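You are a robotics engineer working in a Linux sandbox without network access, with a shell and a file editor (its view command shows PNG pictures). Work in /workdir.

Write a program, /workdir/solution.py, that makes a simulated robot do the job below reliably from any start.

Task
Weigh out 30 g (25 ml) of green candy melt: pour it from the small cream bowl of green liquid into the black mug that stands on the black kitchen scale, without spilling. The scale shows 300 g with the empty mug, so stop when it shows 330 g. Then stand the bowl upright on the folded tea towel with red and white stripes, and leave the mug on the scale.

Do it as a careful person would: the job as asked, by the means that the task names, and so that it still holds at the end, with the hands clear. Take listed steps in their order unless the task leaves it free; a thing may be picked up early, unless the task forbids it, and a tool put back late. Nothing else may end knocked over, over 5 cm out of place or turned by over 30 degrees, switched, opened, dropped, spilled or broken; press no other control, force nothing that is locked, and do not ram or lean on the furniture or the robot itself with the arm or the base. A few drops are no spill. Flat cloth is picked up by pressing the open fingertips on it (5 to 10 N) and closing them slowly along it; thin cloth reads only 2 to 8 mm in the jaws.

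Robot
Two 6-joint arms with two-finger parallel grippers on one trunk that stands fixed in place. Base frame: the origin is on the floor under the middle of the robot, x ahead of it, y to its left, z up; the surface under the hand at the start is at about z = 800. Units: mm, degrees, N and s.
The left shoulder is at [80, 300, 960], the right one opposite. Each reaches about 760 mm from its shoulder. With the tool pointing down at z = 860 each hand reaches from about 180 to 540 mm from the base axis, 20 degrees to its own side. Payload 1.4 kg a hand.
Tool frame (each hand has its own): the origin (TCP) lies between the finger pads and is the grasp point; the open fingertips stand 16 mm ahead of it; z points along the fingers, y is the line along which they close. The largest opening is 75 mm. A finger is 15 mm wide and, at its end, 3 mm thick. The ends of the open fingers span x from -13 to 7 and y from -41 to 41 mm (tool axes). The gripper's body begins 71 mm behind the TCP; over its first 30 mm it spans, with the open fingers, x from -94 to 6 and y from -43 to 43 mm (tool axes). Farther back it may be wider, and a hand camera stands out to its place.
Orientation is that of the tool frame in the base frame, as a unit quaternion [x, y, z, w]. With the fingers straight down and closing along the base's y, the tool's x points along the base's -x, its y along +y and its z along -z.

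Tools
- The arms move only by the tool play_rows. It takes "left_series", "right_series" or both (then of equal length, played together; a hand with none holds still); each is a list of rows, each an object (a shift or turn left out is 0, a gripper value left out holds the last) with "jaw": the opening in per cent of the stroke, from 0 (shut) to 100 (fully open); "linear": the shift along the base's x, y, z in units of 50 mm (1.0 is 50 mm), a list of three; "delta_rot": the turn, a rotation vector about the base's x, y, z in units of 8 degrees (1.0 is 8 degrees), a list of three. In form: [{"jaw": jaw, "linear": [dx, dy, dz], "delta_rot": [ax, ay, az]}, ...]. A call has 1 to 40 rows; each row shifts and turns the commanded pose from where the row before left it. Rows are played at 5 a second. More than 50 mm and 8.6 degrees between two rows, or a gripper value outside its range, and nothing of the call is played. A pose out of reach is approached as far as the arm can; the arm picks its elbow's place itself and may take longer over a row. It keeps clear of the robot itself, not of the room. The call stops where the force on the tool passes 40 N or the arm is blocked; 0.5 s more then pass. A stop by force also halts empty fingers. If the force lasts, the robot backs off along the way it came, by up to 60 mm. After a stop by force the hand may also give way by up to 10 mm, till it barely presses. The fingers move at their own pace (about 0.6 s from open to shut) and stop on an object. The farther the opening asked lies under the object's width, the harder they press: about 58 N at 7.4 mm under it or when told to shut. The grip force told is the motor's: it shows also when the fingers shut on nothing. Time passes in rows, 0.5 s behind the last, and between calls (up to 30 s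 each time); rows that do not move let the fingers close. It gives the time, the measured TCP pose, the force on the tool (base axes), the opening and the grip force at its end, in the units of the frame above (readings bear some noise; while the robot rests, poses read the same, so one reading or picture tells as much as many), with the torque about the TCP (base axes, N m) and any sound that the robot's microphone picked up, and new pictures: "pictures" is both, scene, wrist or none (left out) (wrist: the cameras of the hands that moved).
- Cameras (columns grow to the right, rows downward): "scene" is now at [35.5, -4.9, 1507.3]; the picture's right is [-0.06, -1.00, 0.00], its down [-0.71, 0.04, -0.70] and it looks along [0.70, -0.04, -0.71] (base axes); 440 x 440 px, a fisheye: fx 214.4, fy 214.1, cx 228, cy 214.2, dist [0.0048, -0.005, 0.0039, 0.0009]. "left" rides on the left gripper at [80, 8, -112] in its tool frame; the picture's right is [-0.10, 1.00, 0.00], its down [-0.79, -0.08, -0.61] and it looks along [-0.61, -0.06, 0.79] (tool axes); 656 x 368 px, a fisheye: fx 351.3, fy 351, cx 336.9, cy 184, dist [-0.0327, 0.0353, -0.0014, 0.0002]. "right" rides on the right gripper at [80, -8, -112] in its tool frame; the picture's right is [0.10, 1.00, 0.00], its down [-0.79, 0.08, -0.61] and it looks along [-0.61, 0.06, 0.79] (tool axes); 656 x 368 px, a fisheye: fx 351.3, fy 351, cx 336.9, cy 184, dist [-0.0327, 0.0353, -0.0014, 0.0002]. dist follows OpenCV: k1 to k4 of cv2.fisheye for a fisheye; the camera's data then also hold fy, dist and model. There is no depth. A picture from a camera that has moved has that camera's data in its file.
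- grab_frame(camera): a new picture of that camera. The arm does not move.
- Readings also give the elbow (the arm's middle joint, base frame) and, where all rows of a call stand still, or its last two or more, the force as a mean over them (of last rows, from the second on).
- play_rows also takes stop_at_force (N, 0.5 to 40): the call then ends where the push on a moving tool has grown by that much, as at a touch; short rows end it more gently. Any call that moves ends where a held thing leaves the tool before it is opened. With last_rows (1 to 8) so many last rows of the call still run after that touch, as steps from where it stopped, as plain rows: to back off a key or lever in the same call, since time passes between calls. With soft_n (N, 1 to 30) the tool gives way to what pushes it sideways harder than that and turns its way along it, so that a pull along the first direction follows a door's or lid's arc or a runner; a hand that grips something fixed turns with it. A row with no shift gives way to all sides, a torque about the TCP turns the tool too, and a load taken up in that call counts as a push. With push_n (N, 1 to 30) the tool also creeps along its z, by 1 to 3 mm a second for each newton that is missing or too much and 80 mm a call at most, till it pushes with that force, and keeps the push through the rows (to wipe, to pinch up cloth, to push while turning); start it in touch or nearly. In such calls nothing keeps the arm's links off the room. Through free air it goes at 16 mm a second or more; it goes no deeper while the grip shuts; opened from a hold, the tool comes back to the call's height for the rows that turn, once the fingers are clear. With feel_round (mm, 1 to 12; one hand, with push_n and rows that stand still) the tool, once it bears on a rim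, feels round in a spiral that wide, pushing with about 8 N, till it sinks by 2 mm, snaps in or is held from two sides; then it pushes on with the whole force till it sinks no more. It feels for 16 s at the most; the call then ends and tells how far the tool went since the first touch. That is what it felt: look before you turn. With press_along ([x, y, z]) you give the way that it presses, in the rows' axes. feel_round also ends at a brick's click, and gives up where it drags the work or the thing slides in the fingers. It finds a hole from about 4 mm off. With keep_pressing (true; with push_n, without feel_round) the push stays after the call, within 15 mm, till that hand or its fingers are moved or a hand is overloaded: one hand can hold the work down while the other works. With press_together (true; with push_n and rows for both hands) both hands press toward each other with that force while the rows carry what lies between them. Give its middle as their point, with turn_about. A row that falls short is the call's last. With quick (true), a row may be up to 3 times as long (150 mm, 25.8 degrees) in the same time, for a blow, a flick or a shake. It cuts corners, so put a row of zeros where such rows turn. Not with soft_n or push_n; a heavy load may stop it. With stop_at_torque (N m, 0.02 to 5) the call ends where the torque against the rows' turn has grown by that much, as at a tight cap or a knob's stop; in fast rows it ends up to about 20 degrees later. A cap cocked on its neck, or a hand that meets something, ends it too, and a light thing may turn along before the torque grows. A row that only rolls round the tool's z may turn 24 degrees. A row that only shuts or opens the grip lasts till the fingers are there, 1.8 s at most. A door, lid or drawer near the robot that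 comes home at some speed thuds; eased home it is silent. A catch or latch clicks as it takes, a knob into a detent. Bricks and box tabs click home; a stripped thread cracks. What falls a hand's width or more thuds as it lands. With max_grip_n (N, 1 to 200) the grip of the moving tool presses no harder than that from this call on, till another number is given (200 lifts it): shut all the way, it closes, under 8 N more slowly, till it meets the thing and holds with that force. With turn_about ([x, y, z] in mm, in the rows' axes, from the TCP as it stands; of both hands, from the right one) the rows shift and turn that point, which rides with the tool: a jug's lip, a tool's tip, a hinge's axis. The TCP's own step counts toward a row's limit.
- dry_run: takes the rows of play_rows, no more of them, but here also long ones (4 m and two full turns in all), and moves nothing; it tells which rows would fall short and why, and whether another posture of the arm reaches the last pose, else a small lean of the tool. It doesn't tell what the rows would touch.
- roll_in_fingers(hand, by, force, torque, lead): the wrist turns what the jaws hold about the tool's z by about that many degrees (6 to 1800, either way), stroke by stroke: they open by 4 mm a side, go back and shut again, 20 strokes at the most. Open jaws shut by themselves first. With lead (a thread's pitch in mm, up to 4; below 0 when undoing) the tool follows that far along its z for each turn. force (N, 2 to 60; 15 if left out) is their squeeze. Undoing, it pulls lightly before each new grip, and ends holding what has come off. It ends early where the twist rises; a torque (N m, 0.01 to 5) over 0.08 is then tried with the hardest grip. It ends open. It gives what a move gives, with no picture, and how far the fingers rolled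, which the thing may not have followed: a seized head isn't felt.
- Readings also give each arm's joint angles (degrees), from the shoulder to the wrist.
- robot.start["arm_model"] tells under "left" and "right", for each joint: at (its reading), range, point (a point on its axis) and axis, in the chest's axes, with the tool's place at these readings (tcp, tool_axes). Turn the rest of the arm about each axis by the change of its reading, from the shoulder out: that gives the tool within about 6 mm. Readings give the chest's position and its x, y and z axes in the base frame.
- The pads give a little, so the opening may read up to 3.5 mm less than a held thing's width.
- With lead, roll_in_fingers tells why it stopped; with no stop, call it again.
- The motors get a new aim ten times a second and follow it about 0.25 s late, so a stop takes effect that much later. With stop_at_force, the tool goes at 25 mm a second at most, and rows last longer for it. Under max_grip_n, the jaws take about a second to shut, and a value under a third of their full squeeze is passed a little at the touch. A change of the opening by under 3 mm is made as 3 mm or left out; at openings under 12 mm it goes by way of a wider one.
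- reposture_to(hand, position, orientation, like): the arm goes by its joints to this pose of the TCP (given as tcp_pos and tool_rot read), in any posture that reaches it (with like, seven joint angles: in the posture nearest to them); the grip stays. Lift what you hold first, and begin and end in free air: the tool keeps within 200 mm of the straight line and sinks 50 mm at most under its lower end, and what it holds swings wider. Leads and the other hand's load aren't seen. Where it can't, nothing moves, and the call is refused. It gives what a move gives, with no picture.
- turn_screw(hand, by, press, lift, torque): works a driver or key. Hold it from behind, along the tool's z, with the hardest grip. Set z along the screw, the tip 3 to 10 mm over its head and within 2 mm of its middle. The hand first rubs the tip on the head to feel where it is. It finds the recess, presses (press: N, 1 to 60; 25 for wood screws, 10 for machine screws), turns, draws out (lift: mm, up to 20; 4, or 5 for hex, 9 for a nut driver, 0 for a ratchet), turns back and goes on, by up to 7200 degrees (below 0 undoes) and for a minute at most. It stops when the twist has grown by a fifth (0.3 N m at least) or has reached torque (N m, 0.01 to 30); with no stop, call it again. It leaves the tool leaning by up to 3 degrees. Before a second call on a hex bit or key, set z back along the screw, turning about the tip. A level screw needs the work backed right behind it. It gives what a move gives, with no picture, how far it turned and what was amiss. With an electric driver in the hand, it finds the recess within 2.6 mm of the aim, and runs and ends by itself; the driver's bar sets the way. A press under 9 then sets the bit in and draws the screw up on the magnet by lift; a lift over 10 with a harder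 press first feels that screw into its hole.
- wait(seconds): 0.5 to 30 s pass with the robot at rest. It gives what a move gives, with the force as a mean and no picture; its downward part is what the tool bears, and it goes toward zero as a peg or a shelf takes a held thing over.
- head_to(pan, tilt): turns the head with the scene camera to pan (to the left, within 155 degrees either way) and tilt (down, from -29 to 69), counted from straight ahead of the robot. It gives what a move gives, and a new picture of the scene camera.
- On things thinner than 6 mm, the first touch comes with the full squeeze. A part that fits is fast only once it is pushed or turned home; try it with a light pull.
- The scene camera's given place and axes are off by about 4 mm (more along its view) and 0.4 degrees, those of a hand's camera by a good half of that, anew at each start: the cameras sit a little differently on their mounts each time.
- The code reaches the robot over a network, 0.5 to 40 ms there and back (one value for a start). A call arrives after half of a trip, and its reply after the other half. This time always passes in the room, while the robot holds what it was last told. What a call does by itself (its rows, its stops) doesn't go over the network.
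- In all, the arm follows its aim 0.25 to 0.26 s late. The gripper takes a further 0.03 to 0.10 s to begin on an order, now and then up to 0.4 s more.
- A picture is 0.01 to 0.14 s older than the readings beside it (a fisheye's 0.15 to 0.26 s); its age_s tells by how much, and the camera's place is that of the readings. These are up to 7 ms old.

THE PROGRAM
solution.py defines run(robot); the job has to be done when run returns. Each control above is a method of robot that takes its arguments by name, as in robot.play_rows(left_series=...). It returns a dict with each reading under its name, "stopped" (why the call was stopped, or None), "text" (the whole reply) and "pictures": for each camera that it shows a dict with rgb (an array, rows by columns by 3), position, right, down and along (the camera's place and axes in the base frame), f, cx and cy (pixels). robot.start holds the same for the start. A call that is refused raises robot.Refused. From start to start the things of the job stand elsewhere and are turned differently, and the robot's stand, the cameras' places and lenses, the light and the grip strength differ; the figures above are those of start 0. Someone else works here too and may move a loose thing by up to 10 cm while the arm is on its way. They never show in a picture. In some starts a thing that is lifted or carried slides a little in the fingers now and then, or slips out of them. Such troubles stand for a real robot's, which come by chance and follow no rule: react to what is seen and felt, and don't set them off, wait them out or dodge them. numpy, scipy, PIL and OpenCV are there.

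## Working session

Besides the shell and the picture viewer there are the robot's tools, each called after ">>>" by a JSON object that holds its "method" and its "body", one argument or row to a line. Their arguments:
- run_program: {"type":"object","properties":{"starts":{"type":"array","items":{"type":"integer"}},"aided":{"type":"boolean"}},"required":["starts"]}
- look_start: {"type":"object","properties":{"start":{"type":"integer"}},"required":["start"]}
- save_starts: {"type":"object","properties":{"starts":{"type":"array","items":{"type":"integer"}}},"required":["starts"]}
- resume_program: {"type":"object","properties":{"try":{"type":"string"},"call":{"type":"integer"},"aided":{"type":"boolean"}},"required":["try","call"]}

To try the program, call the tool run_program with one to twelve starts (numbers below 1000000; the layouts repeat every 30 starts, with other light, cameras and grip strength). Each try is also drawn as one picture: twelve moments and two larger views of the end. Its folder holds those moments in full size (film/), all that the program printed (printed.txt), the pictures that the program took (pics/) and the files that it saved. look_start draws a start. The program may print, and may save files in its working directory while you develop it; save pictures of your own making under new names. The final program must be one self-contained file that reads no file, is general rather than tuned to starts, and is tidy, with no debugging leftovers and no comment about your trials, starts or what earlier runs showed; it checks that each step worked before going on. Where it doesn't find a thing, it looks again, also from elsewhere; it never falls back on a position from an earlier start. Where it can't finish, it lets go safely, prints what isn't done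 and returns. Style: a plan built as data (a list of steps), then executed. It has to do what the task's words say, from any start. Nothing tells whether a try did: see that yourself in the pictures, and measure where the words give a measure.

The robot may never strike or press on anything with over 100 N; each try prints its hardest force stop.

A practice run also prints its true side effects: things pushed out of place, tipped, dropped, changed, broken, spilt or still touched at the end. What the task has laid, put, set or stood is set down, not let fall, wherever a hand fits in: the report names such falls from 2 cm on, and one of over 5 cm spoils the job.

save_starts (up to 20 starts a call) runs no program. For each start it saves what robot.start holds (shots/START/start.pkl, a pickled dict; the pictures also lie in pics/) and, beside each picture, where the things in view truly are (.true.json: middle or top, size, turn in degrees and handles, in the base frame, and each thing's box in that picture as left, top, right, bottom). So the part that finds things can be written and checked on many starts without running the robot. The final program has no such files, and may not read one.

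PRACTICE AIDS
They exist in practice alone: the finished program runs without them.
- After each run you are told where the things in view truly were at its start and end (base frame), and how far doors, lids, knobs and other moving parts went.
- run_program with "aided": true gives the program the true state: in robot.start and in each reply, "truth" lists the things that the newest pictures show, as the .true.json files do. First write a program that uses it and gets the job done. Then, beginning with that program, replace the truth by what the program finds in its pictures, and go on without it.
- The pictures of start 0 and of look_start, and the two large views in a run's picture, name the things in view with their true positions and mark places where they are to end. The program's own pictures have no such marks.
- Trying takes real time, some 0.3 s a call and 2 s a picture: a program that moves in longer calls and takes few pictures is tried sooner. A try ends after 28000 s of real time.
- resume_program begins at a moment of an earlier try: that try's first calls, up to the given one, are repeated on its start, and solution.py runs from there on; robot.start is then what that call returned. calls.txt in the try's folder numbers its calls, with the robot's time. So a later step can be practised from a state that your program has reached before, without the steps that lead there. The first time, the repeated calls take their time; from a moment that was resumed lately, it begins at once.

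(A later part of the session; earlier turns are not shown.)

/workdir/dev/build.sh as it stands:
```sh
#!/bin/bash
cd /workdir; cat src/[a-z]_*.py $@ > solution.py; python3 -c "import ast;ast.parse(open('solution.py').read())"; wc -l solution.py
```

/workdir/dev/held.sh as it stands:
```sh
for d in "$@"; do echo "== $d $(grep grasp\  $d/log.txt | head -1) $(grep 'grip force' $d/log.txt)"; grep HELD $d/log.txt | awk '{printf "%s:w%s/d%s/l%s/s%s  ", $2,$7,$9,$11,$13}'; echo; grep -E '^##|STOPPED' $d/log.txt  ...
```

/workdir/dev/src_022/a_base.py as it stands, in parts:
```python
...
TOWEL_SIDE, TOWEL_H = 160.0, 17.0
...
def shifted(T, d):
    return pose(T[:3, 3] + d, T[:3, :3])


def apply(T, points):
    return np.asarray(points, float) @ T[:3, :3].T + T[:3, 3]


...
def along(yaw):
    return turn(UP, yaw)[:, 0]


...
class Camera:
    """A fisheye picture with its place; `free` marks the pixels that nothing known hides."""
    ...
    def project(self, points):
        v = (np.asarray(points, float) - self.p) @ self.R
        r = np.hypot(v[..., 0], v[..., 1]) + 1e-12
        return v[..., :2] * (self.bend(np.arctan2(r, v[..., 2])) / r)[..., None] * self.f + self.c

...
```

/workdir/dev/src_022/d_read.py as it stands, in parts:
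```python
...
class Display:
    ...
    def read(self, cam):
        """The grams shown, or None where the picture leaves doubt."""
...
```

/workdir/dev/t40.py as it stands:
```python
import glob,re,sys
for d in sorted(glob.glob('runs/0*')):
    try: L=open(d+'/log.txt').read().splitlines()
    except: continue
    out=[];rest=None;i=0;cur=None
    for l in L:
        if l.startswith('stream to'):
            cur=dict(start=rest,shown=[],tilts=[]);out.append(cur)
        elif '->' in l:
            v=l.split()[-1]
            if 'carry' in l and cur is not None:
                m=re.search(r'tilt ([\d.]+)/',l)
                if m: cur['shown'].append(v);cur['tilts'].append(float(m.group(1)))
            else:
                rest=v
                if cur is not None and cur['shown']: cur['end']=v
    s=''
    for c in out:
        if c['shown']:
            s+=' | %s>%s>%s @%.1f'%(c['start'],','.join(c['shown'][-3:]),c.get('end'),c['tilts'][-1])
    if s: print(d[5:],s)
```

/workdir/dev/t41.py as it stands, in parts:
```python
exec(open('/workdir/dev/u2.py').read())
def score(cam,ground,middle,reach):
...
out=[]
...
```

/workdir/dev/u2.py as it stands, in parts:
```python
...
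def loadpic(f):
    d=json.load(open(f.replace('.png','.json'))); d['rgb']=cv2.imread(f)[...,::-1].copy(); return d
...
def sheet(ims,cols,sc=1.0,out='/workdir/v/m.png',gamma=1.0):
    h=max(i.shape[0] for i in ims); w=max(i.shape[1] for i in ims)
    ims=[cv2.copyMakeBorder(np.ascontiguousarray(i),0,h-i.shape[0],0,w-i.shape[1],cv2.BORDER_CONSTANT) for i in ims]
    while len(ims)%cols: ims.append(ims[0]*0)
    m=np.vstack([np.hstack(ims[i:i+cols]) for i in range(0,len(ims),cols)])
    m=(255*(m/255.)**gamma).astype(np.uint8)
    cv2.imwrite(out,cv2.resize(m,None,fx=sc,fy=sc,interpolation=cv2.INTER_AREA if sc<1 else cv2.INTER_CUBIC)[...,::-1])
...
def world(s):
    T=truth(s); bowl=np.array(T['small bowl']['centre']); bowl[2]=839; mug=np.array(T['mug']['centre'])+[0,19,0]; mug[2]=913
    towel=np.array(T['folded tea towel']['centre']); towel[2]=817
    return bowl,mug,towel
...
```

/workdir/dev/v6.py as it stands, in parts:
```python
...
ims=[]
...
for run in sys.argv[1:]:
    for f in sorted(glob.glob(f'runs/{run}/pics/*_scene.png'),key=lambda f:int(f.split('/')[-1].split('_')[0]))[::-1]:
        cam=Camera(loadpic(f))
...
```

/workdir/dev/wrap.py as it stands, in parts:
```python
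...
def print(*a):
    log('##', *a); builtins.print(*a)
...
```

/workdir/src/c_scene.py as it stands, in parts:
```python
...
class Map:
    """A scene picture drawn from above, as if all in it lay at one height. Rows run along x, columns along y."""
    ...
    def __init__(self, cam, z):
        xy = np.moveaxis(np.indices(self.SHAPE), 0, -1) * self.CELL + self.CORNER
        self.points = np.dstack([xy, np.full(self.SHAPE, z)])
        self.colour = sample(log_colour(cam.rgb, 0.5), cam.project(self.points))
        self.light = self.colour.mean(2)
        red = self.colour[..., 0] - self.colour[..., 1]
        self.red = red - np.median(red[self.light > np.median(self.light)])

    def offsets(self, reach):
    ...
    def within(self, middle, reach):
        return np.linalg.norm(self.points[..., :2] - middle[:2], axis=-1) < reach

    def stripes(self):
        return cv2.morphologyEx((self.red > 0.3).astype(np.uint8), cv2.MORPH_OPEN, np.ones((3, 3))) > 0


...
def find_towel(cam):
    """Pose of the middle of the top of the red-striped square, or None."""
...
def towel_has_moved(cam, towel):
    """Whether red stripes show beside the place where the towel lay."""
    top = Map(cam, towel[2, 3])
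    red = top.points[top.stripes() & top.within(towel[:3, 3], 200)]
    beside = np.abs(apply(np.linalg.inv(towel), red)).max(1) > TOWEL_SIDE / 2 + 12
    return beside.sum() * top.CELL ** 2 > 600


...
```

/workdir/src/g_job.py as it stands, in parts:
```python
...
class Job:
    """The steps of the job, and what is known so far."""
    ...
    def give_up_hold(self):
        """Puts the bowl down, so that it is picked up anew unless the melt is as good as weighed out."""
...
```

```bash
cd /workdir; bash dev/held.sh runs/024*; python3 dev/t40.py | grep ^024; grep -E 'survey|##' runs/024_start217/log.txt | cut -c1-160; ls runs/024_start217/pics/*scene.png
```

```text
== runs/024_start210 grasp left 54 30 
t37:w6.4/d19.9/l57.2/s19.6  t42:w6.4/d19.8/l57.1/s19.4  t55:w6.4/d21.1/l54.4/s20.5  t72:w6.1/d20.1/l52.8/s20.0  t208:w6.1/d22.5/l49.6/s20.7  t218:w5.9/d21.2/l50.5/s20.0  
## Done: the scale shows 331 g and the bowl stands on the towel.
== runs/024_start213 grasp right 46 40 
t37:w6.1/d24.6/l45.2/s19.4  t41:w6.1/d23.9/l46.5/s19.6  t48:w5.8/d25.8/l43.0/s18.0  t57:w5.4/d21.3/l45.2/s19.9  t61:w5.4/d25.7/l40.0/s18.3  t101:w5.1/d22.4/l47.2/s19.2  t210:w5.1/d23.0/l48.1/s18.3  
## Done: the scale shows 329 g and the bowl stands on the towel.
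== runs/024_start214 grasp left 56 30 
t49:w6.5/d19.5/l58.3/s19.1  t54:w6.5/d19.5/l57.4/s18.5  t68:w6.5/d19.9/l57.4/s19.2  t84:w5.6/d19.3/l52.0/s18.9  t191:w5.4/d19.2/l51.6/s19.0  t198:w5.0/d19.2/l48.4/s21.3  
## Done: the scale shows 330 g and the bowl stands on the towel.
== runs/024_start215 grasp left 54 20 
t37:w5.8/d16.8/l58.5/s20.3  t42:w5.8/d15.2/l59.5/s18.4  t54:w5.8/d14.7/l61.2/s19.1  t140:w5.6/d15.0/l59.4/s19.3  t209:w5.6/d15.0/l58.4/s18.6  
## Done: the scale shows 330 g and the bowl stands on the towel.
== runs/024_start217 grasp left 56 30 
t36:w5.9/d18.6/l55.4/s17.8  t42:w5.6/d19.4/l54.2/s18.8  t56:w5.0/d17.4/l49.1/s19.6  t157:w5.0/d17.5/l48.6/s19.5  t178:w4.6/d15.2/l48.2/s20.3  t190:w4.3/d17.3/l43.5/s20.1  t198:w4.3/d16.3/l41.8/s19.9  
## Could not stand the bowl on the towel: the towel does not lie where it was seen.
## Could not stand the bowl on the towel: the towel does not lie where it was seen.
## Done: the scale shows 330 g and the bowl stands on the towel.
== runs/024_start218 grasp right 38 30 
t38:w4.8/d24.6/l32.4/s18.3  t43:w4.5/d24.6/l32.4/s18.0  t49:w4.2/d20.2/l26.8/s19.3  t59:w4.2/d17.7/l27.4/s19.9  t76:w3.9/d15.8/l28.7/s19.4  t164:w3.9/d15.3/l23.2/s19.1  t173:w3.6/d15.4/l17.3/s19.0  
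## Done: the scale shows 330 g and the bowl stands on the towel.
== runs/024_start220 grasp right 38 40 
t41:w4.6/d23.7/l37.4/s17.1  t45:w4.6/d23.8/l37.3/s16.9  t62:w4.6/d24.5/l37.4/s16.5  t180:w4.6/d23.1/l38.1/s17.6  
## Done: the scale shows 330 g and the bowl stands on the towel.
024_start210  | 300>308,None,None>310 @26.7 | 310>314,320,322>319 @29.4 | 319>327,328,329>325 @31.4 | 325>325,328,330>326 @32.0 | 326>326,327,332>329 @34.0 | 329>329,329,330>331 @34.5
024_start213  | 300>301,302,304>306 @28.9 | 306>327,327,328>324 @33.0 | 324>324,329,330>326 @35.7 | 326>327,327,330>328 @35.7 | 328>329,333>329 @34.7 | 329>329,329,329>329 @37.2
024_start214  | 300>325,326,327>323 @30.1 | 323>331,331,332>327 @32.0 | 327>327,327,331>328 @32.5 | 328>328,328,332>330 @33.5
024_start215  | 300>327,327,328>324 @27.6 | 324>325,325,330>326 @27.6 | 326>326,326,331>328 @29.6 | 328>328,329,333>329 @30.6 | 329>329,329,329>330 @33.1
024_start217  | 300>327,327,328>324 @28.7 | 324>326,326,331>327 @31.4 | 327>327,328,333>330 @31.9
024_start218  | 300>320,323,325>321 @30.2 | 321>328,329,330>326 @31.5 | 326>329,329,330>330 @34.5
024_start220  | 300>326,327,328>324 @25.5 | 324>324,327,330>327 @27.5 | 327>327,329>328 @26.5 | 328>328,328,332>330 @29.0
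5 survey bowl [764. 130. 839.] mug [452. -50. 913.] towel [419.6 282.5 817. ] scale [436. -48. 818.] [[923.0, 217.0, 987.0, 38.0], [755.0, -89.0, 948.0, 38.0]]
## Could not stand the bowl on the towel: the towel does not lie where it was seen.
179 survey bowl [764. 130. 839.] mug [452. -50. 913.] towel [420.  282.9 817. ] scale [436. -48. 818.] [[923.0, 217.0, 987.0, 38.0], [755.0, -89.0, 948.0, 38.0]
## Could not stand the bowl on the towel: the towel does not lie where it was seen.
190 survey bowl [764. 130. 839.] mug [452. -50. 913.] towel [419.6 282.4 817. ] scale [436. -48. 818.] [[923.0, 217.0, 987.0, 38.0], [755.0, -89.0, 948.0, 38.0]
212 survey bowl [426. 284. 856.] mug [452. -50. 913.] towel [420.3 282.9 817. ] scale [436. -48. 818.] [[923.0, 217.0, 988.0, 38.0], [755.0, -89.0, 948.0, 38.0]
## Done: the scale shows 330 g and the bowl stands on the towel.
runs/024_start217/pics/000_scene.png
runs/024_start217/pics/007_scene.png
runs/024_start217/pics/195_scene.png
runs/024_start217/pics/201_scene.png
runs/024_start217/pics/204_scene.png
runs/024_start217/pics/205_scene.png
runs/024_start217/pics/210_scene.png
runs/024_start217/pics/215_scene.png
runs/024_start217/pics/216_scene.png
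runs/024_start217/pics/221_scene.png
runs/024_start217/pics/238_scene.png
```

```bash
cd /workdir; cat > dev/v7.py <<'E'
exec(open('/workdir/dev/u2.py').read())
run=sys.argv[1]; fs=sorted(glob.glob(f'runs/{run}/pics/*_scene.png'))
tw=find_towel(Camera(loadpic(fs[1]))); ims=[]
for f in fs[2:]:
    cam=Camera(loadpic(f)); top=Map(cam,tw[2,3]); red = top.points[top.stripes() & top.within(tw[:3, 3], 200)]
    beside = np.abs(apply(np.linalg.inv(tw), red)).max(1) > TOWEL_SIDE / 2 + 12
    im=cam.rgb.copy()
    for p in cam.project(red[beside]).round().astype(int): im[p[1],p[0]]=(0,255,255)
    c=cam.project(tw[:3,3]).astype(int)
    im=cv2.resize(cv2.copyMakeBorder(im,100,100,100,100,0)[c[1]:c[1]+200,c[0]:c[0]+200],None,fx=1.6,fy=1.6)
    cv2.putText(im,'%s %d'%(f[-13:-10],beside.sum()*4),(3,14),0,0.5,(255,255,255),1); ims.append(im)
sheet(ims,3)
E
python3 dev/v7.py 024_start217
```

```text
(no output)
```

View /workdir/v/m.png

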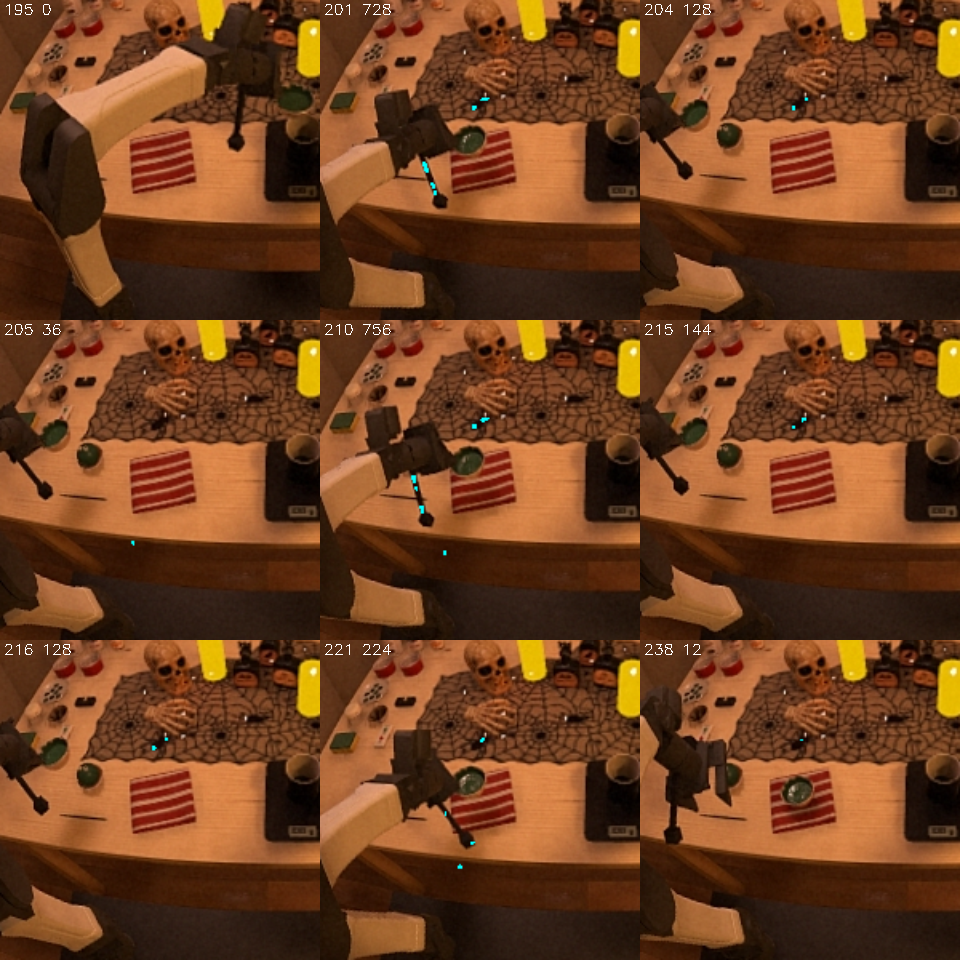

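```bash
cd /workdir; cat > dev/t42.py <<'E'
exec(open('/workdir/dev/u2.py').read())
from multiprocessing import Pool
def one(d):
    fs=sorted(glob.glob(d+'/pics/*_scene.png'),key=lambda f:int(f.split('/')[-1].split('_')[0])); out=[]
    tw=None
    for f in fs[:2][::-1]:
        tw=find_towel(Camera(loadpic(f))) if tw is None else tw
    if tw is None: return []
    for f in fs:
        cam=Camera(loadpic(f)); top=Map(cam,tw[2,3]); ref=np.median(top.colour[...,0][top.light>np.median(top.light)]); row=[]
        for th in (9,0.9,0.75,0.6):
            m=cv2.morphologyEx(((top.red>0.3)&(top.colour[...,0]>ref-th)).astype(np.uint8),cv2.MORPH_OPEN,np.ones((3,3)))>0
            def area(T):
                red=top.points[m&top.within(T[:3,3],200)]
                return 4*int((np.abs(apply(np.linalg.inv(T),red)).max(1)>92).sum()) if len(red) else 0
            row+= [area(tw),min(area(shifted(tw,45*along(a))) for a in range(0,360,45))]
        out.append((f,row))
    return out
R=sum(Pool(6).map(one,sorted(glob.glob('runs/02[0-4]*'))+sorted(glob.glob('runs/01[679]*'))),[])
A=np.array([r for _,r in R]); print(len(A))
for k in range(4): print('false top',np.sort(A[:,2*k])[-6:],'moved45 pct',np.percentile(A[:,2*k+1],[2,10,25,50]))
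E
python3 dev/t42.py
```

```text
403
false top [328 376 452 684 728 756] moved45 pct [ 596.6  948.8 1240.  1488. ]
false top [0 0 0 0 0 0] moved45 pct [ 456.8  848.  1172.  1440. ]
false top [0 0 0 0 0 0] moved45 pct [ 405.8  768.   998.  1276. ]
false top [0 0 0 0 0 0] moved45 pct [  0.    4.8 334.  696. ]
```

```bash
cd /workdir; cat > dev/t43.py <<'E'
exec(open('/workdir/dev/u2.py').read())
from multiprocessing import Pool
old=Map.stripes
def new(top):
    ref=np.median(top.colour[...,0][top.light>np.median(top.light)])
    return cv2.morphologyEx(((top.red>0.3)&(top.colour[...,0]>ref-1.0)).astype(np.uint8),cv2.MORPH_OPEN,np.ones((3,3)))>0
def one(f):
    cam=Camera(loadpic(f)); s=int(f.split('/')[1].split('start')[-1]); t=world(s)[2]; out=[]
    for fn in (old,new):
        Map.stripes=fn; T=find_towel(cam); out.append(-1 if T is None else np.linalg.norm(T[:3,3]-t))
    return out
fs=sorted(glob.glob('runs/02[0-4]*/pics/*_scene.png')+glob.glob('runs/01[679]*/pics/*_scene.png')+glob.glob('shots/*/pics/*_scene.png'))
A=np.array(Pool(6).map(one,fs))
for k in (0,1): print((A[:,k]<0).sum(),np.sort(A[:,k])[-8:],np.median(A[:,k]))
print([(f,a) for f,a in zip(fs,A.round()) if (a[0]<0)!=(a[1]<0)])
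E
python3 dev/t43.py
```

```text
4 [16.7 17.  17.2 18.2 19.2 19.5 19.9 19.9] 9.0841988030943
5 [16.3 16.4 16.5 16.5 17.2 19.5 19.9 19.9] 8.872182402377707
[('runs/020_start131/pics/209_scene.png', array([16., -1.])), ('runs/020_start145/pics/248_scene.png', array([-1., 14.])), ('runs/020_start145/pics/269_scene.png', array([-1., 10.])), ('runs/022_start135/pics/246_scene.png', array([13., -1.])), ('runs/022_start148/pics/274_scene.png', array([13., -1.]))]
```

```bash
cd /workdir; python3 - <<'E'
p='src/c_scene.py'; s=open(p).read()
def rep(a,b):
    global s
    assert s.count(a)==1,(a,s.count(a)); s=s.replace(a,b)
rep('''        red = self.colour[..., 0] - self.colour[..., 1]
        self.red = red - np.median(red[self.light > np.median(self.light)])
''','''        self.versus_table = self.colour - np.median(self.colour[self.light > np.median(self.light)], axis=0)
        red = self.colour[..., 0] - self.colour[..., 1]
        self.red = red - np.median(red[self.light > np.median(self.light)])
''')
s=s.replace('''        self.versus_table = self.colour - np.median(self.colour[self.light > np.median(self.light)], axis=0)
        red = self.colour[..., 0] - self.colour[..., 1]
        self.red = red - np.median(red[self.light > np.median(self.light)])
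''','''        red, table = self.colour[..., 0] - self.colour[..., 1], self.light > np.median(self.light)
        self.red = red - np.median(red[table])
        self.dark = self.colour[..., 0] < np.median(self.colour[table, 0]) - 0.9
''')
rep('''    red = top.points[top.stripes() & top.within(towel[:3, 3], 200)]''','''    red = top.points[top.stripes() & ~top.dark & top.within(towel[:3, 3], 200)]''')
rep("top.CELL ** 2 > 600","top.CELL ** 2 > 400")
open(p,'w').write(s)
E
cat > dev/t42.py <<'E'
exec(open('/workdir/dev/u2.py').read())
from multiprocessing import Pool
def one(d):
    fs=sorted(glob.glob(d+'/pics/*_scene.png'),key=lambda f:int(f.split('/')[-1].split('_')[0])); out=[]
    tw=None
    for f in fs[:2][::-1]:
        tw=find_towel(Camera(loadpic(f))) if tw is None else tw
    if tw is None: return []
    for f in fs:
        cam=Camera(loadpic(f)); top=Map(cam,tw[2,3]); m=top.stripes()&~top.dark
        def area(T):
            red=top.points[m&top.within(T[:3,3],200)]
            return 4*int((np.abs(apply(np.linalg.inv(T),red)).max(1)>92).sum()) if len(red) else 0
        out.append((f,[area(tw),min(area(shifted(tw,45*along(a))) for a in range(0,360,45)),towel_has_moved(cam,tw)]))
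    return out
R=sum(Pool(6).map(one,sorted(glob.glob('runs/02[0-4]*'))+sorted(glob.glob('runs/01[679]*'))),[])
A=np.array([r for _,r in R]); print(len(A))
print('false top',np.sort(A[:,0])[-6:],'moved45 pct',np.percentile(A[:,1],[2,10,25,50]),A[:,2].sum())
E
python3 dev/t42.py; cat runs/024_start213/log.txt | tail -32 | cut -c1-150
```

```text
403
false top [ 0  0  0  4 12 20] moved45 pct [ 484.2  849.6 1176.  1448. ] 0
195 t183.5 carry tilt 34.7/34.2 err [-0.1  1.1  1.4] sag [4.9 1.1 7. ] w 5.1 q4 124 -> 329
197 t184.4 carry tilt 35.2/34.9 err [-0.4  0.8  1.5] sag [4.9 1.1 7. ] w 5.1 q4 124 -> 329
199 t185.2 carry tilt 35.7/35.6 err [-0.6  0.7  1.3] sag [4.9 1.1 7. ] w 5.1 q4 124 -> 329
201 t186.0 carry tilt 36.2/35.9 err [-0.5  0.4  0.3] sag [4.9 1.1 7. ] w 5.1 q4 124 -> 329
203 t186.9 carry tilt 36.7/36.5 err [-0.7  0.4  0.1] sag [4.9 1.1 7. ] w 5.1 q4 124 -> 329
205 t187.7 carry tilt 37.2/36.9 err [-0.8  0.1 -0.4] sag [4.9 1.1 7. ] w 5.1 q4 124 -> 329
207 t189.3 carry tilt 21.2/22.0 err [ 0.7 -0.6 -3.7] sag [4.2 1.4 8.8] w 5.1 q4 124
210 -> 329
212 -> 329
213 t199.4 carry tilt 0.0/2.2 err [-0.7 -0.3 -0.8] sag [4.2 1.4 8.8] w 5.1 q4 124
215 -> 329
217 -> 329
218 swing left p [300.6 398.5 995.8] lag [-0.6  1.5  4.2] q4 106 w 75.0 F [1.4, -0.4, -2.9]
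221 t210 HELD fit 0.35 w 5.1 depth 23.0 lean 48.1 slope 18.3 tilt 4.6 d [-4.7 -2.2  3. ] []
222 t217.9 carry tilt 0.0/1.9 err [-1.7 -6.6 -1.6] sag [1.1 4.1 8.6] w 5.1 q4 99
223 t220.5 carry tilt 0.0/1.7 err [ 0.  -0.9  4.2] sag [1.2 4.7 5.7] w 5.0 q4 110
225 t222.4 carry tilt 0.0/1.8 err [ 0.6 -0.4  1.1] sag [1.2 4.7 5.7] w 5.0 q4 113
226 line right p [367.4  70.8 876.2] lag [-0.1  5.9  4. ] q4 113 w 5.0 F [-2.9, -2.7, 1.4]
227 line right p [366.2  71.1 872.3] lag [1.1 5.6 3.9] q4 114 w 5.0 F [-0.8, -0.5, 1.0]
228 line right p [366.2  71.  867.4] lag [1.1 5.7 4.8] q4 114 w 5.0 F [0.3, 0.7, 1.1]
229 line right p [366.2  71.6 865.1] lag [1.1 5.1 3.1] q4 114 w 5.0 F [0.1, -1.1, 0.7]
230 line right p [366.   72.1 860.2] lag [1.3 4.6 4. ] q4 115 w 5.0 F [0.3, -0.2, 1.3]
231 line right p [366.3  72.1 856.7] lag [1.  4.6 3.5] q4 115 w 5.0 F [0.9, 0.6, 2.1]
232 line right p [366.9  72.2 853.5] lag [0.4 4.5 2.7] q4 115 w 5.0 F [-0.1, 0.8, 0.6]
233 line right p [367.4  72.5 850.4] lag [-0.1  4.2  1.8] q4 116 w 5.1 F [0.7, 1.2, 1.4]
234 line right p [367.9  74.1 850.1] lag [-0.6  2.6 -1.9] q4 116 w 5.1 F [0.9, -0.3, 4.9]
235 line right p [368.9  75.8 850. ] lag [-1.6  0.9 -5.8] q4 116 w 5.1 F [-0.9, -1.7, 3.7]
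236 set_jaws right p [370.3  77.9 849. ] lag [-3.  -1.2 -4.8] q4 116 w 34.2 F [0.5, -1.5, 0.3]
239 swing right p [ 305.1 -400.8  999.7] lag [-5.1  0.8  0.3] q4 105 w 34.2 F [2.4, -1.1, 1.8]
240 set_jaws right p [ 304.2 -400.3  999.6] lag [-4.2  0.3  0.4] q4 105 w 75.0 F [0.6, 0.4, 1.2]
241 survey bowl [350. 102. 856.] mug [ 404. -196.  913.] towel [356.9 100.2 817. ] scale [ 388. -198.  818.] [[866.0, 71.0, 993.0, 38.0], [708.0, -237
## Done: the scale shows 329 g and the bowl stands on the towel.
```

```bash
cd /workdir; cat > dev/fake.py <<'E'

_F = dict(k=0, regrip=False)
_survey = Job.survey
def survey(self):
    _survey(self); _F['k'] += 1
    rng = np.random.default_rng(int(abs(self.link.robot.start['left_tcp_pos'][0] * 10 + self.link.robot.start['right_tcp_pos'][1] * 70)) + _F['k'])
    d = rng.uniform(35, 100) * along(rng.uniform(0, 360))
    if _F['k'] == 1:
        self.bowl = self.bowl + d * [-1 if d[0] > 0 else 1, 1, 1]; print('FAKE bowl', d)
    elif _F['k'] == 2:
        d = d * 0.75; self.mug = self.mug + d; self.scale = shifted(self.scale, d); print('FAKE mug', d)
    elif _F['k'] == 3:
        self.towel = shifted(self.towel, d); print('FAKE towel', d)
Job.survey = survey
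_cf = Job.check_firm
def check_firm(self):
    if self.grams > 315 and not _F['regrip']:
        _F['regrip'] = True; print('FAKE regrip'); self.give_up_hold()
    _cf(self)
Job.check_firm = check_firm
E
dev/build.sh dev/wrap.py dev/fake.py
```

```text
1504 solution.py
```

>>> {"method": "run_program", "body": {
  "starts": [222,227,229,232,233]
}}

```text
start 222: the program ran to its end; ended at 533 s after 448 calls; force stops 0; side effects: none; picture: runs/025_start222/film.png
truly, at the start (base frame, mm): small bowl middle [755.0, 48.0, 820.0], turned 176.0 degrees; mug middle [453.0, -118.0, 865.0], turned -90.0 degrees; folded tea towel middle [393.0, 124.0, 808.0], turned 14.0 degrees; right eye of the bomb middle [474.0, 443.0, 866.0], turned -136.0 degrees; kitchen scale tare button middle [349.0, -155.0, 819.0], slid to -0.0 (shut 0.0, open 2.0); food brush middle [365.0, 450.0, 803.0], turned -90.0 degrees; left eye of the bomb middle [472.0, 461.0, 866.0], turned -99.0 degrees; chocolate bomb with eyes middle [476.0, 453.0, 833.0], turned -110.0 degrees; paper case of the bomb with eyes middle [475.0, 450.0, 814.0], turned -90.0 degrees; round piping nozzle middle [572.0, -344.0, 814.0], turned -4.0 degrees; kitchen scale middle [435.0, -100.0, 809.0], turned -90.0 degrees; round-tip piping bag middle [569.0, -438.0, 820.0]; grass piping nozzle middle [651.0, -344.0, 814.0], turned -177.0 degrees; grass-tip piping bag middle [652.0, -438.0, 821.0]; skeleton hand ornament middle [698.0, 268.0, 821.0], turned -90.0 degrees; eye dish middle [755.0, -360.0, 807.0], turned -90.0 degrees
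truly, at the end (base frame, mm): small bowl middle [388.0, 119.0, 836.0], turned 118.0 degrees; mug middle [453.0, -118.0, 865.0], turned -90.0 degrees; folded tea towel middle [393.0, 124.0, 808.0], turned 15.0 degrees; food brush middle [365.0, 450.0, 803.0], turned -90.0 degrees; right eye of the bomb middle [474.0, 443.0, 866.0], turned -136.0 degrees; left eye of the bomb middle [472.0, 461.0, 866.0], turned -99.0 degrees; chocolate bomb with eyes middle [476.0, 453.0, 833.0], turned -110.0 degrees; paper case of the bomb with eyes middle [475.0, 450.0, 814.0], turned -90.0 degrees; kitchen scale tare button middle [349.0, -155.0, 819.0], slid to -0.0 (shut 0.0, open 2.0); round-tip piping bag middle [569.0, -438.0, 820.0]; round piping nozzle middle [572.0, -344.0, 814.0], turned -4.0 degrees; kitchen scale middle [435.0, -100.0, 809.0], turned -90.0 degrees; grass-tip piping bag middle [652.0, -438.0, 821.0]; grass piping nozzle middle [651.0, -344.0, 814.0], turned -177.0 degrees; remote off button middle [616.0, 620.0, 815.0], slid to -0.0 (shut 0.0, open 2.0); candle remote middle [630.0, 620.0, 807.0], turned -90.0 degrees
truly, parts that move: kitchen scale tare button slides from 0 (shut) to 2 (open) mm: -0 at the start, -0 to -0 on the way, -0 at the end; remote off button slides from 0 (shut) to 2 (open) mm: -0 at the start, -0 to -0 on the way, -0 at the end; left table drawer slides from 0 (shut) to 360 (open) mm: 0 at the start, 0 to 0 on the way, 0 at the end; right table drawer slides from 0 (shut) to 360 (open) mm: 0 at the start, 0 to 0 on the way, 0 at the end
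FAKE bowl [-29.1  29.7   0. ]
FAKE regrip
Could not pour until the scale shows 330 g: the hold was no longer good, so the bowl was put down.
FAKE mug [-17.4  42.7   0. ]
Could not bring the bowl over the mug: the mug does not stand where it was seen.
FAKE towel [-53.1  60.3   0. ]
Could not stand the bowl on the towel: the towel does not lie where it was seen.
Done: the scale shows 329 g and the bowl stands on the towel.

start 227: the program ran to its end; ended at 395 s after 307 calls; force stops 0; side effects: none; picture: runs/025_start227/film.png
truly, at the start (base frame, mm): small bowl middle [614.0, -52.0, 820.0], turned -39.0 degrees; mug middle [353.0, -268.0, 865.0], turned -90.0 degrees; folded tea towel middle [316.0, 77.0, 808.0], turned -173.0 degrees; right eye of the bomb middle [374.0, 293.0, 866.0], turned -136.0 degrees; left eye of the bomb middle [372.0, 311.0, 866.0], turned -99.0 degrees; chocolate bomb with eyes middle [376.0, 303.0, 833.0], turned -110.0 degrees; paper case of the bomb with eyes middle [375.0, 300.0, 814.0], turned -90.0 degrees; short flameless candle middle [648.0, -288.0, 875.0], turned -50.0 degrees; food brush middle [265.0, 300.0, 803.0], turned -90.0 degrees; kitchen scale middle [335.0, -250.0, 809.0], turned -90.0 degrees; round piping nozzle middle [472.0, -494.0, 814.0], turned -4.0 degrees; remote off button middle [516.0, 470.0, 815.0], slid to -0.0 (shut 0.0, open 2.0); grass piping nozzle middle [551.0, -494.0, 814.0], turned -177.0 degrees; candle remote middle [530.0, 470.0, 807.0], turned -90.0 degrees; candy eye middle [631.0, -498.0, 806.0], turned 40.0 degrees; candy eye middle [651.0, -490.0, 806.0], turned -170.0 degrees
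truly, at the end (base frame, mm): small bowl middle [313.0, 87.0, 836.0], turned 0.0 degrees; mug middle [353.0, -268.0, 865.0], turned -90.0 degrees; folded tea towel middle [316.0, 77.0, 808.0], turned -173.0 degrees; chocolate bomb with eyes middle [376.0, 303.0, 833.0], turned -110.0 degrees; kitchen scale tare button middle [249.0, -305.0, 819.0], slid to -0.0 (shut 0.0, open 2.0); paper case of the bomb with eyes middle [375.0, 300.0, 814.0], turned -90.0 degrees; food brush middle [265.0, 300.0, 803.0], turned -90.0 degrees; kitchen scale middle [335.0, -250.0, 809.0], turned -90.0 degrees; round piping nozzle middle [472.0, -494.0, 814.0], turned -4.0 degrees; candle remote middle [530.0, 470.0, 807.0], turned -90.0 degrees; round-tip piping bag middle [469.0, -588.0, 820.0]; grass piping nozzle middle [551.0, -494.0, 814.0], turned -177.0 degrees; sponge middle [495.0, 620.0, 816.0]; grass-tip piping bag middle [552.0, -588.0, 821.0]; soiled paper case middle [610.0, 525.0, 814.0], turned -50.0 degrees; short flameless candle middle [648.0, -288.0, 875.0], turned -50.0 degrees
truly, parts that move: remote off button slides from 0 (shut) to 2 (open) mm: -0 at the start, -0 to -0 on the way, -0 at the end; kitchen scale tare button slides from 0 (shut) to 2 (open) mm: -0 at the start, -0 to -0 on the way, -0 at the end; remote on button slides from 0 (shut) to 2 (open) mm: -0 at the start, -0 to -0 on the way, -0 at the end; dial turns from 0 (shut) to 355 (open) degrees: 0 at the start, 0 to 0 on the way, 0 at the end; string lights switch slides from -12 (shut) to 0 (open) mm: -0 at the start, -0 to -0 on the way, -0 at the end
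FAKE bowl [ 26.7 -32.8   0. ]
FAKE regrip
Could not pour until the scale shows 330 g: the hold was no longer good, so the bowl was put down.
FAKE mug [-47.5 -45.9   0. ]
Could not bring the bowl over the mug: the mug does not stand where it was seen.
FAKE towel [-49.2   2.9   0. ]
Could not stand the bowl on the towel: the towel does not lie where it was seen.
Done: the scale shows 331 g and the bowl stands on the towel.

start 229: the program ran to its end; ended at 338 s after 294 calls; force stops 0; side effects: none; picture: runs/025_start229/film.png
truly, at the start (base frame, mm): small bowl middle [652.0, -100.0, 820.0], turned 112.0 degrees; mug middle [453.0, -218.0, 865.0], turned -90.0 degrees; folded tea towel middle [412.0, 124.0, 808.0], turned 158.0 degrees; right eye of the bomb middle [474.0, 343.0, 866.0], turned -136.0 degrees; kitchen scale tare button middle [349.0, -255.0, 819.0], slid to -0.0 (shut 0.0, open 2.0); food brush middle [365.0, 350.0, 803.0], turned -90.0 degrees; chocolate bomb with eyes middle [476.0, 353.0, 833.0], turned -110.0 degrees; paper case of the bomb with eyes middle [475.0, 350.0, 814.0], turned -90.0 degrees; kitchen scale middle [435.0, -200.0, 809.0], turned -90.0 degrees; round piping nozzle middle [572.0, -444.0, 814.0], turned -4.0 degrees; round-tip piping bag middle [569.0, -538.0, 820.0]; grass piping nozzle middle [651.0, -444.0, 814.0], turned -177.0 degrees; remote off button middle [616.0, 520.0, 815.0], slid to -0.0 (shut 0.0, open 2.0); candle remote middle [630.0, 520.0, 807.0], turned -90.0 degrees; skeleton hand ornament middle [698.0, 168.0, 821.0], turned -90.0 degrees; remote on button middle [651.0, 520.0, 815.0], slid to -0.0 (shut 0.0, open 2.0)
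truly, at the end (base frame, mm): small bowl middle [414.0, 129.0, 836.0], turned 153.0 degrees; mug middle [453.0, -218.0, 865.0], turned -90.0 degrees; folded tea towel middle [412.0, 124.0, 808.0], turned 158.0 degrees; food brush middle [365.0, 350.0, 803.0], turned -90.0 degrees; left eye of the bomb middle [472.0, 361.0, 866.0], turned -99.0 degrees; right eye of the bomb middle [474.0, 343.0, 866.0], turned -136.0 degrees; kitchen scale tare button middle [349.0, -255.0, 819.0], slid to -0.0 (shut 0.0, open 2.0); chocolate bomb with eyes middle [476.0, 353.0, 833.0], turned -110.0 degrees; paper case of the bomb with eyes middle [475.0, 350.0, 814.0], turned -90.0 degrees; kitchen scale middle [435.0, -200.0, 809.0], turned -90.0 degrees; round piping nozzle middle [572.0, -444.0, 814.0], turned -4.0 degrees; round-tip piping bag middle [569.0, -538.0, 820.0]; remote off button middle [616.0, 520.0, 815.0], slid to -0.0 (shut 0.0, open 2.0); grass piping nozzle middle [651.0, -444.0, 814.0], turned -177.0 degrees; candle remote middle [630.0, 520.0, 807.0], turned -90.0 degrees; remote on button middle [651.0, 520.0, 815.0], slid to -0.0 (shut 0.0, open 2.0)
truly, parts that move: kitchen scale tare button slides from 0 (shut) to 2 (open) mm: -0 at the start, -0 to -0 on the way, -0 at the end; remote off button slides from 0 (shut) to 2 (open) mm: -0 at the start, -0 to -0 on the way, -0 at the end; remote on button slides from 0 (shut) to 2 (open) mm: -0 at the start, -0 to -0 on the way, -0 at the end
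FAKE bowl [-51.8  42.3   0. ]
Could not pick up the bowl: the bowl does not stand where it was seen.
FAKE mug [-74.3   6.7   0. ]
Could not bring the bowl over the mug: the mug does not stand where it was seen.
FAKE towel [-63.   60.3   0. ]
FAKE regrip
Could not pour until the scale shows 330 g: the towel does not lie where it was seen.
Done: the scale shows 331 g and the bowl stands on the towel.

start 232: the program ran to its end; ended at 393 s after 312 calls; force stops 0; side effects: none; picture: runs/025_start232/film.png
truly, at the start (base frame, mm): small bowl middle [612.0, -50.0, 820.0], turned -33.0 degrees; mug middle [403.0, -168.0, 865.0], turned -90.0 degrees; folded tea towel middle [366.0, 140.0, 808.0], turned 175.0 degrees; right eye of the bomb middle [424.0, 393.0, 866.0], turned -136.0 degrees; left eye of the bomb middle [422.0, 411.0, 866.0], turned -99.0 degrees; chocolate bomb with eyes middle [426.0, 403.0, 833.0], turned -110.0 degrees; paper case of the bomb with eyes middle [425.0, 400.0, 814.0], turned -90.0 degrees; food brush middle [315.0, 400.0, 803.0], turned -90.0 degrees; kitchen scale tare button middle [299.0, -205.0, 819.0], slid to -0.0 (shut 0.0, open 2.0); kitchen scale middle [385.0, -150.0, 809.0], turned -90.0 degrees; round piping nozzle middle [522.0, -394.0, 814.0], turned -4.0 degrees; round-tip piping bag middle [519.0, -488.0, 820.0]; grass piping nozzle middle [601.0, -394.0, 814.0], turned -177.0 degrees; skeleton hand ornament middle [648.0, 218.0, 821.0], turned -90.0 degrees; grass-tip piping bag middle [602.0, -488.0, 821.0]; short flameless candle middle [698.0, -188.0, 875.0], turned -50.0 degrees
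truly, at the end (base frame, mm): small bowl middle [359.0, 130.0, 836.0], turned -20.0 degrees; mug middle [403.0, -168.0, 865.0], turned -90.0 degrees; folded tea towel middle [366.0, 140.0, 808.0], turned 175.0 degrees; food brush middle [315.0, 400.0, 803.0], turned -90.0 degrees; chocolate bomb with eyes middle [426.0, 403.0, 833.0], turned -110.0 degrees; paper case of the bomb with eyes middle [425.0, 400.0, 814.0], turned -90.0 degrees; kitchen scale tare button middle [299.0, -205.0, 819.0], slid to -0.0 (shut 0.0, open 2.0); round piping nozzle middle [522.0, -394.0, 814.0], turned -4.0 degrees; round-tip piping bag middle [519.0, -488.0, 820.0]; kitchen scale middle [385.0, -150.0, 809.0], turned -90.0 degrees; grass piping nozzle middle [601.0, -394.0, 814.0], turned -177.0 degrees; grass-tip piping bag middle [602.0, -488.0, 821.0]; candle remote middle [580.0, 570.0, 807.0], turned -90.0 degrees; skeleton hand ornament middle [648.0, 218.0, 821.0], turned -90.0 degrees; eye dish middle [705.0, -410.0, 807.0], turned -90.0 degrees
truly, parts that move: kitchen scale tare button slides from 0 (shut) to 2 (open) mm: -0 at the start, -0 to -0 on the way, -0 at the end; remote off button slides from 0 (shut) to 2 (open) mm: -0 at the start, -0 to -0 on the way, -0 at the end; dial turns from 0 (shut) to 355 (open) degrees: 0 at the start, 0 to 0 on the way, 0 at the end; remote on button slides from 0 (shut) to 2 (open) mm: -0 at the start, -0 to -0 on the way, -0 at the end
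FAKE bowl [-95.8  -8.2   0. ]
Could not pick up the bowl: the bowl does not stand where it was seen.
FAKE mug [38.5 10.1  0. ]
Could not pick up the bowl: the hold was no longer good, so the bowl was put down.
FAKE towel [-87.7   9.7   0. ]
FAKE regrip
Could not pour until the scale shows 330 g: the towel does not lie where it was seen.
Done: the scale shows 330 g and the bowl stands on the towel.

start 233: the program ran to its end; ended at 386 s after 315 calls; force stops 0; side effects: none; picture: runs/025_start233/film.png
truly, at the start (base frame, mm): small bowl middle [736.0, 156.0, 820.0], turned 61.0 degrees; mug middle [453.0, -68.0, 865.0], turned -90.0 degrees; folded tea towel middle [399.0, 200.0, 808.0], turned 5.0 degrees; round piping nozzle middle [572.0, -294.0, 814.0], turned -4.0 degrees; round-tip piping bag middle [569.0, -388.0, 820.0]; right eye of the bomb middle [474.0, 493.0, 866.0], turned -136.0 degrees; food brush middle [365.0, 500.0, 803.0], turned -90.0 degrees; kitchen scale tare button middle [349.0, -105.0, 819.0], slid to -0.0 (shut 0.0, open 2.0); chocolate bomb with eyes middle [476.0, 503.0, 833.0], turned -110.0 degrees; left eye of the bomb middle [472.0, 511.0, 866.0], turned -99.0 degrees; paper case of the bomb with eyes middle [475.0, 500.0, 814.0], turned -90.0 degrees; grass piping nozzle middle [651.0, -294.0, 814.0], turned -177.0 degrees; kitchen scale middle [435.0, -50.0, 809.0], turned -90.0 degrees; grass-tip piping bag middle [652.0, -388.0, 821.0]; skeleton hand ornament middle [698.0, 318.0, 821.0], turned -90.0 degrees; eye dish middle [755.0, -310.0, 807.0], turned -90.0 degrees
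truly, at the end (base frame, mm): small bowl middle [397.0, 193.0, 836.0], turned 41.0 degrees; mug middle [453.0, -68.0, 865.0], turned -90.0 degrees; folded tea towel middle [399.0, 200.0, 808.0], turned 5.0 degrees; food brush middle [365.0, 500.0, 803.0], turned -90.0 degrees; right eye of the bomb middle [474.0, 493.0, 866.0], turned -136.0 degrees; left eye of the bomb middle [472.0, 511.0, 866.0], turned -99.0 degrees; chocolate bomb with eyes middle [476.0, 503.0, 833.0], turned -110.0 degrees; paper case of the bomb with eyes middle [475.0, 500.0, 814.0], turned -90.0 degrees; round-tip piping bag middle [569.0, -388.0, 820.0]; round piping nozzle middle [572.0, -294.0, 814.0], turned -4.0 degrees; kitchen scale tare button middle [349.0, -105.0, 819.0], slid to -0.0 (shut 0.0, open 2.0); grass-tip piping bag middle [652.0, -388.0, 821.0]; grass piping nozzle middle [651.0, -294.0, 814.0], turned -177.0 degrees; kitchen scale middle [435.0, -50.0, 809.0], turned -90.0 degrees; teaspoon middle [630.0, -570.0, 807.0], turned 0.0 degrees; skeleton hand ornament middle [698.0, 318.0, 821.0], turned -90.0 degrees
truly, parts that move: kitchen scale tare button slides from 0 (shut) to 2 (open) mm: -0 at the start, -0 to -0 on the way, -0 at the end; left table drawer slides from 0 (shut) to 360 (open) mm: 0 at the start, 0 to 0 on the way, 0 at the end
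FAKE bowl [60.2 66.5  0. ]
Could not pick up the bowl: the bowl does not stand where it was seen.
FAKE mug [-17.7  24.8   0. ]
FAKE regrip
Could not pour until the scale shows 330 g: the hold was no longer good, so the bowl was put down.
FAKE towel [ 60.8 -76.3   0. ]
Could not stand the bowl on the towel: the towel does not lie where it was seen.
Done: the scale shows 330 g and the bowl stands on the towel.
```

```bash
cd /workdir; bash dev/held.sh runs/025* | cut -c1-700; python3 dev/t40.py | grep ^025
```

```text
== runs/025_start222 grasp left 46 40 
t44:w8.4/d19.9/l61.8/s18.8  t49:w8.4/d19.6/l60.6/s19.5  t61:w6.3/d17.9/l58.0/s19.4  t66:w6.3/d18.6/l55.5/s19.7  t134:w6.1/d18.6/l55.0/s19.6  t138:w6.1/d18.3/l56.6/s19.5  t199:w4.6/d22.4/l38.3/s19.1  t204:w4.6/d22.6/l38.0/s18.1  t217:w4.6/d22.5/l38.0/s18.4  t232:w4.2/d22.2/l33.5/s17.6  t245:w4.0/d18.7/l29.2/s17.9  t250:w4.0/d22.1/l29.3/s19.5  t400:w3.8/d16.5/l26.5/s19.4  t497:w3.1/d14.2/l24.1/s18.5  
## FAKE bowl [-29.1  29.7   0. ]
## FAKE regrip
## Could not pour until the scale shows 330 g: the hold was no longer good, so the bowl was put down.
## FAKE mug [-17.4  42.7   0. ]
## Could not bring the bowl over the mug: the mug does not stand where it was seen.
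## FAKE towel [-53.1  60.3   0. ]
## Could not stand the bowl on the towel: the towel does not lie where it was seen.
## Done: the scale shows 329 g and the bowl stands on the towel.
== runs/025_start227 grasp right 38 30 
t41:w4.8/d22.9/l38.7/s18.8  t47:w4.8/d23.1/l39.0/s18.7  t64:w4.8/d23.0/l38.8/s19.1  t133:w4.8/d23.1/l38.9/s19.3  t146:w4.6/d22.0/l39.1/s19.3  t208:w5.0/d22.1/l42.1/s18.5  t212:w4.8/d24.7/l39.7/s18.6  t232:w4.8/d24.8/l39.4/s16.9  t248:w4.8/d25.0/l39.5/s17.6  t350:w4.8/d25.4/l48.9/s18.9  
## FAKE bowl [ 26.7 -32.8   0. ]
## FAKE regrip
## Could not pour until the scale shows 330 g: the hold was no longer good, so the bowl was put down.
## FAKE mug [-47.5 -45.9   0. ]
## Could not bring the bowl over the mug: the mug does not stand where it was seen.
## FAKE towel [-49.2   2.9   0. ]
## Could not stand the bowl on the towel: the towel does not lie where it was seen.
## Done: the scale shows 331 g and the bowl stands on the towel.
== runs/025_start229 grasp left 54 30 
t65:w5.0/d27.2/l37.3/s17.8  t71:w5.0/d27.0/l37.6/s18.6  t77:w4.7/d27.0/l33.6/s18.6  t84:w4.1/d24.7/l26.7/s17.1  t89:w4.1/d26.2/l25.4/s16.4  t106:w4.1/d25.7/l25.8/s16.5  t191:w3.8/d18.3/l26.6/s19.0  t200:w3.8/d18.5/l26.0/s18.7  t299:w3.8/d17.8/l26.5/s18.7  t308:w2.9/d16.3/l21.7/s17.2  
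## FAKE bowl [-51.8  42.3   0. ]
## Could not pick up the bowl: the bowl does not stand where it was seen.
## FAKE mug [-74.3   6.7   0. ]
## Could not bring the bowl over the mug: the mug does not stand where it was seen.
## FAKE towel [-63.   60.3   0. ]
## FAKE regrip
## Could not pour until the scale shows 330 g: the towel does not lie where it was seen.
## Done: the scale shows 331 g and the bowl stands on the towel.
== runs/025_start232 grasp left 42 30 
t62:w5.3/d20.1/l44.8/s21.7  t68:w2.5/d4.1/l48.0/s19.4  t120:w5.6/d23.4/l44.6/s17.7  t126:w5.6/d25.2/l42.2/s17.4  t138:w5.6/d25.0/l42.5/s17.5  t187:w5.3/d25.4/l42.4/s17.3  t241:w4.7/d25.5/l35.6/s16.9  t257:w4.7/d25.3/l35.7/s17.5  t357:w4.7/d25.5/l34.9/s17.8  
## FAKE bowl [-95.8  -8.2   0. ]
## Could not pick up the bowl: the bowl does not stand where it was seen.
## FAKE mug [38.5 10.1  0. ]
## Could not pick up the bowl: the hold was no longer good, so the bowl was put down.
## FAKE towel [-87.7   9.7   0. ]
## FAKE regrip
## Could not pour until the scale shows 330 g: the towel does not lie where it was seen.
## Done: the scale shows 330 g and the bowl stands on the towel.
== runs/025_start233 grasp left 38 30 
t53:w5.8/d22.5/l47.8/s17.3  t58:w5.0/d16.4/l47.3/s18.0  t70:w4.6/d20.4/l40.1/s18.7  t74:w4.6/d20.6/l40.0/s18.7  t142:w4.6/d20.3/l40.0/s19.0  t201:w4.8/d25.6/l36.4/s17.6  t206:w4.8/d26.1/l35.8/s17.1  t219:w4.8/d25.5/l36.3/s17.5  t304:w4.6/d25.9/l32.0/s17.2  t349:w4.6/d25.0/l31.7/s17.0  t357:w4.3/d24.8/l29.6/s16.3  
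## FAKE bowl [60.2 66.5  0. ]
## Could not pick up the bowl: the bowl does not stand where it was seen.
## FAKE mug [-17.7  24.8   0. ]
## FAKE regrip
## Could not pour until the scale shows 330 g: the hold was no longer good, so the bowl was put down.
## FAKE towel [ 60.8 -76.3   0. ]
## Could not stand the bowl on the towel: the towel does not lie where it was seen.
## Done: the scale shows 330 g and the bowl stands on the towel.
025_start222  | 300>327,327,324>323 @30.2 | 323>323,None,None>323 @17.4 | 323>324,324,330>326 @32.0 | 326>326,330,326>326 @28.0 | 326>326,326,327>326 @29.5 | 326>326,322,326>326 @29.5 | 326>326,324,332>328 @35.0 | 328>328,333>329 @34.0 | 329>329,329,329>329 @32.5
025_start227  | 300>323,323,324>324 @31.2 | 324>325,328,331>327 @32.4 | 327>327,327,332>329 @32.9 | 329>329,329,330>331 @32.4
025_start229  | 300>327,327,328>324 @31.2 | 324>324,322,330>326 @29.2 | 326>326,327,332>328 @30.2 | 328>331>328 @28.7 | 328>328,328,333>331 @33.7
025_start232  | 300>315,317,317>314 @30.4 | 314>320,320,326>323 @33.2 | 323>323,329,331>327 @34.7 | 327>327,324,328>328 @35.2 | 328>328,328,333>329 @35.7 | 329>329,329,325>330 @36.2
025_start233  | 300>327,327,328>324 @31.3 | 324>325,327,330>326 @33.2 | 326>326,331>328 @32.2 | 328>328,327,333>329 @33.7 | 329>330>330 @32.2
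```

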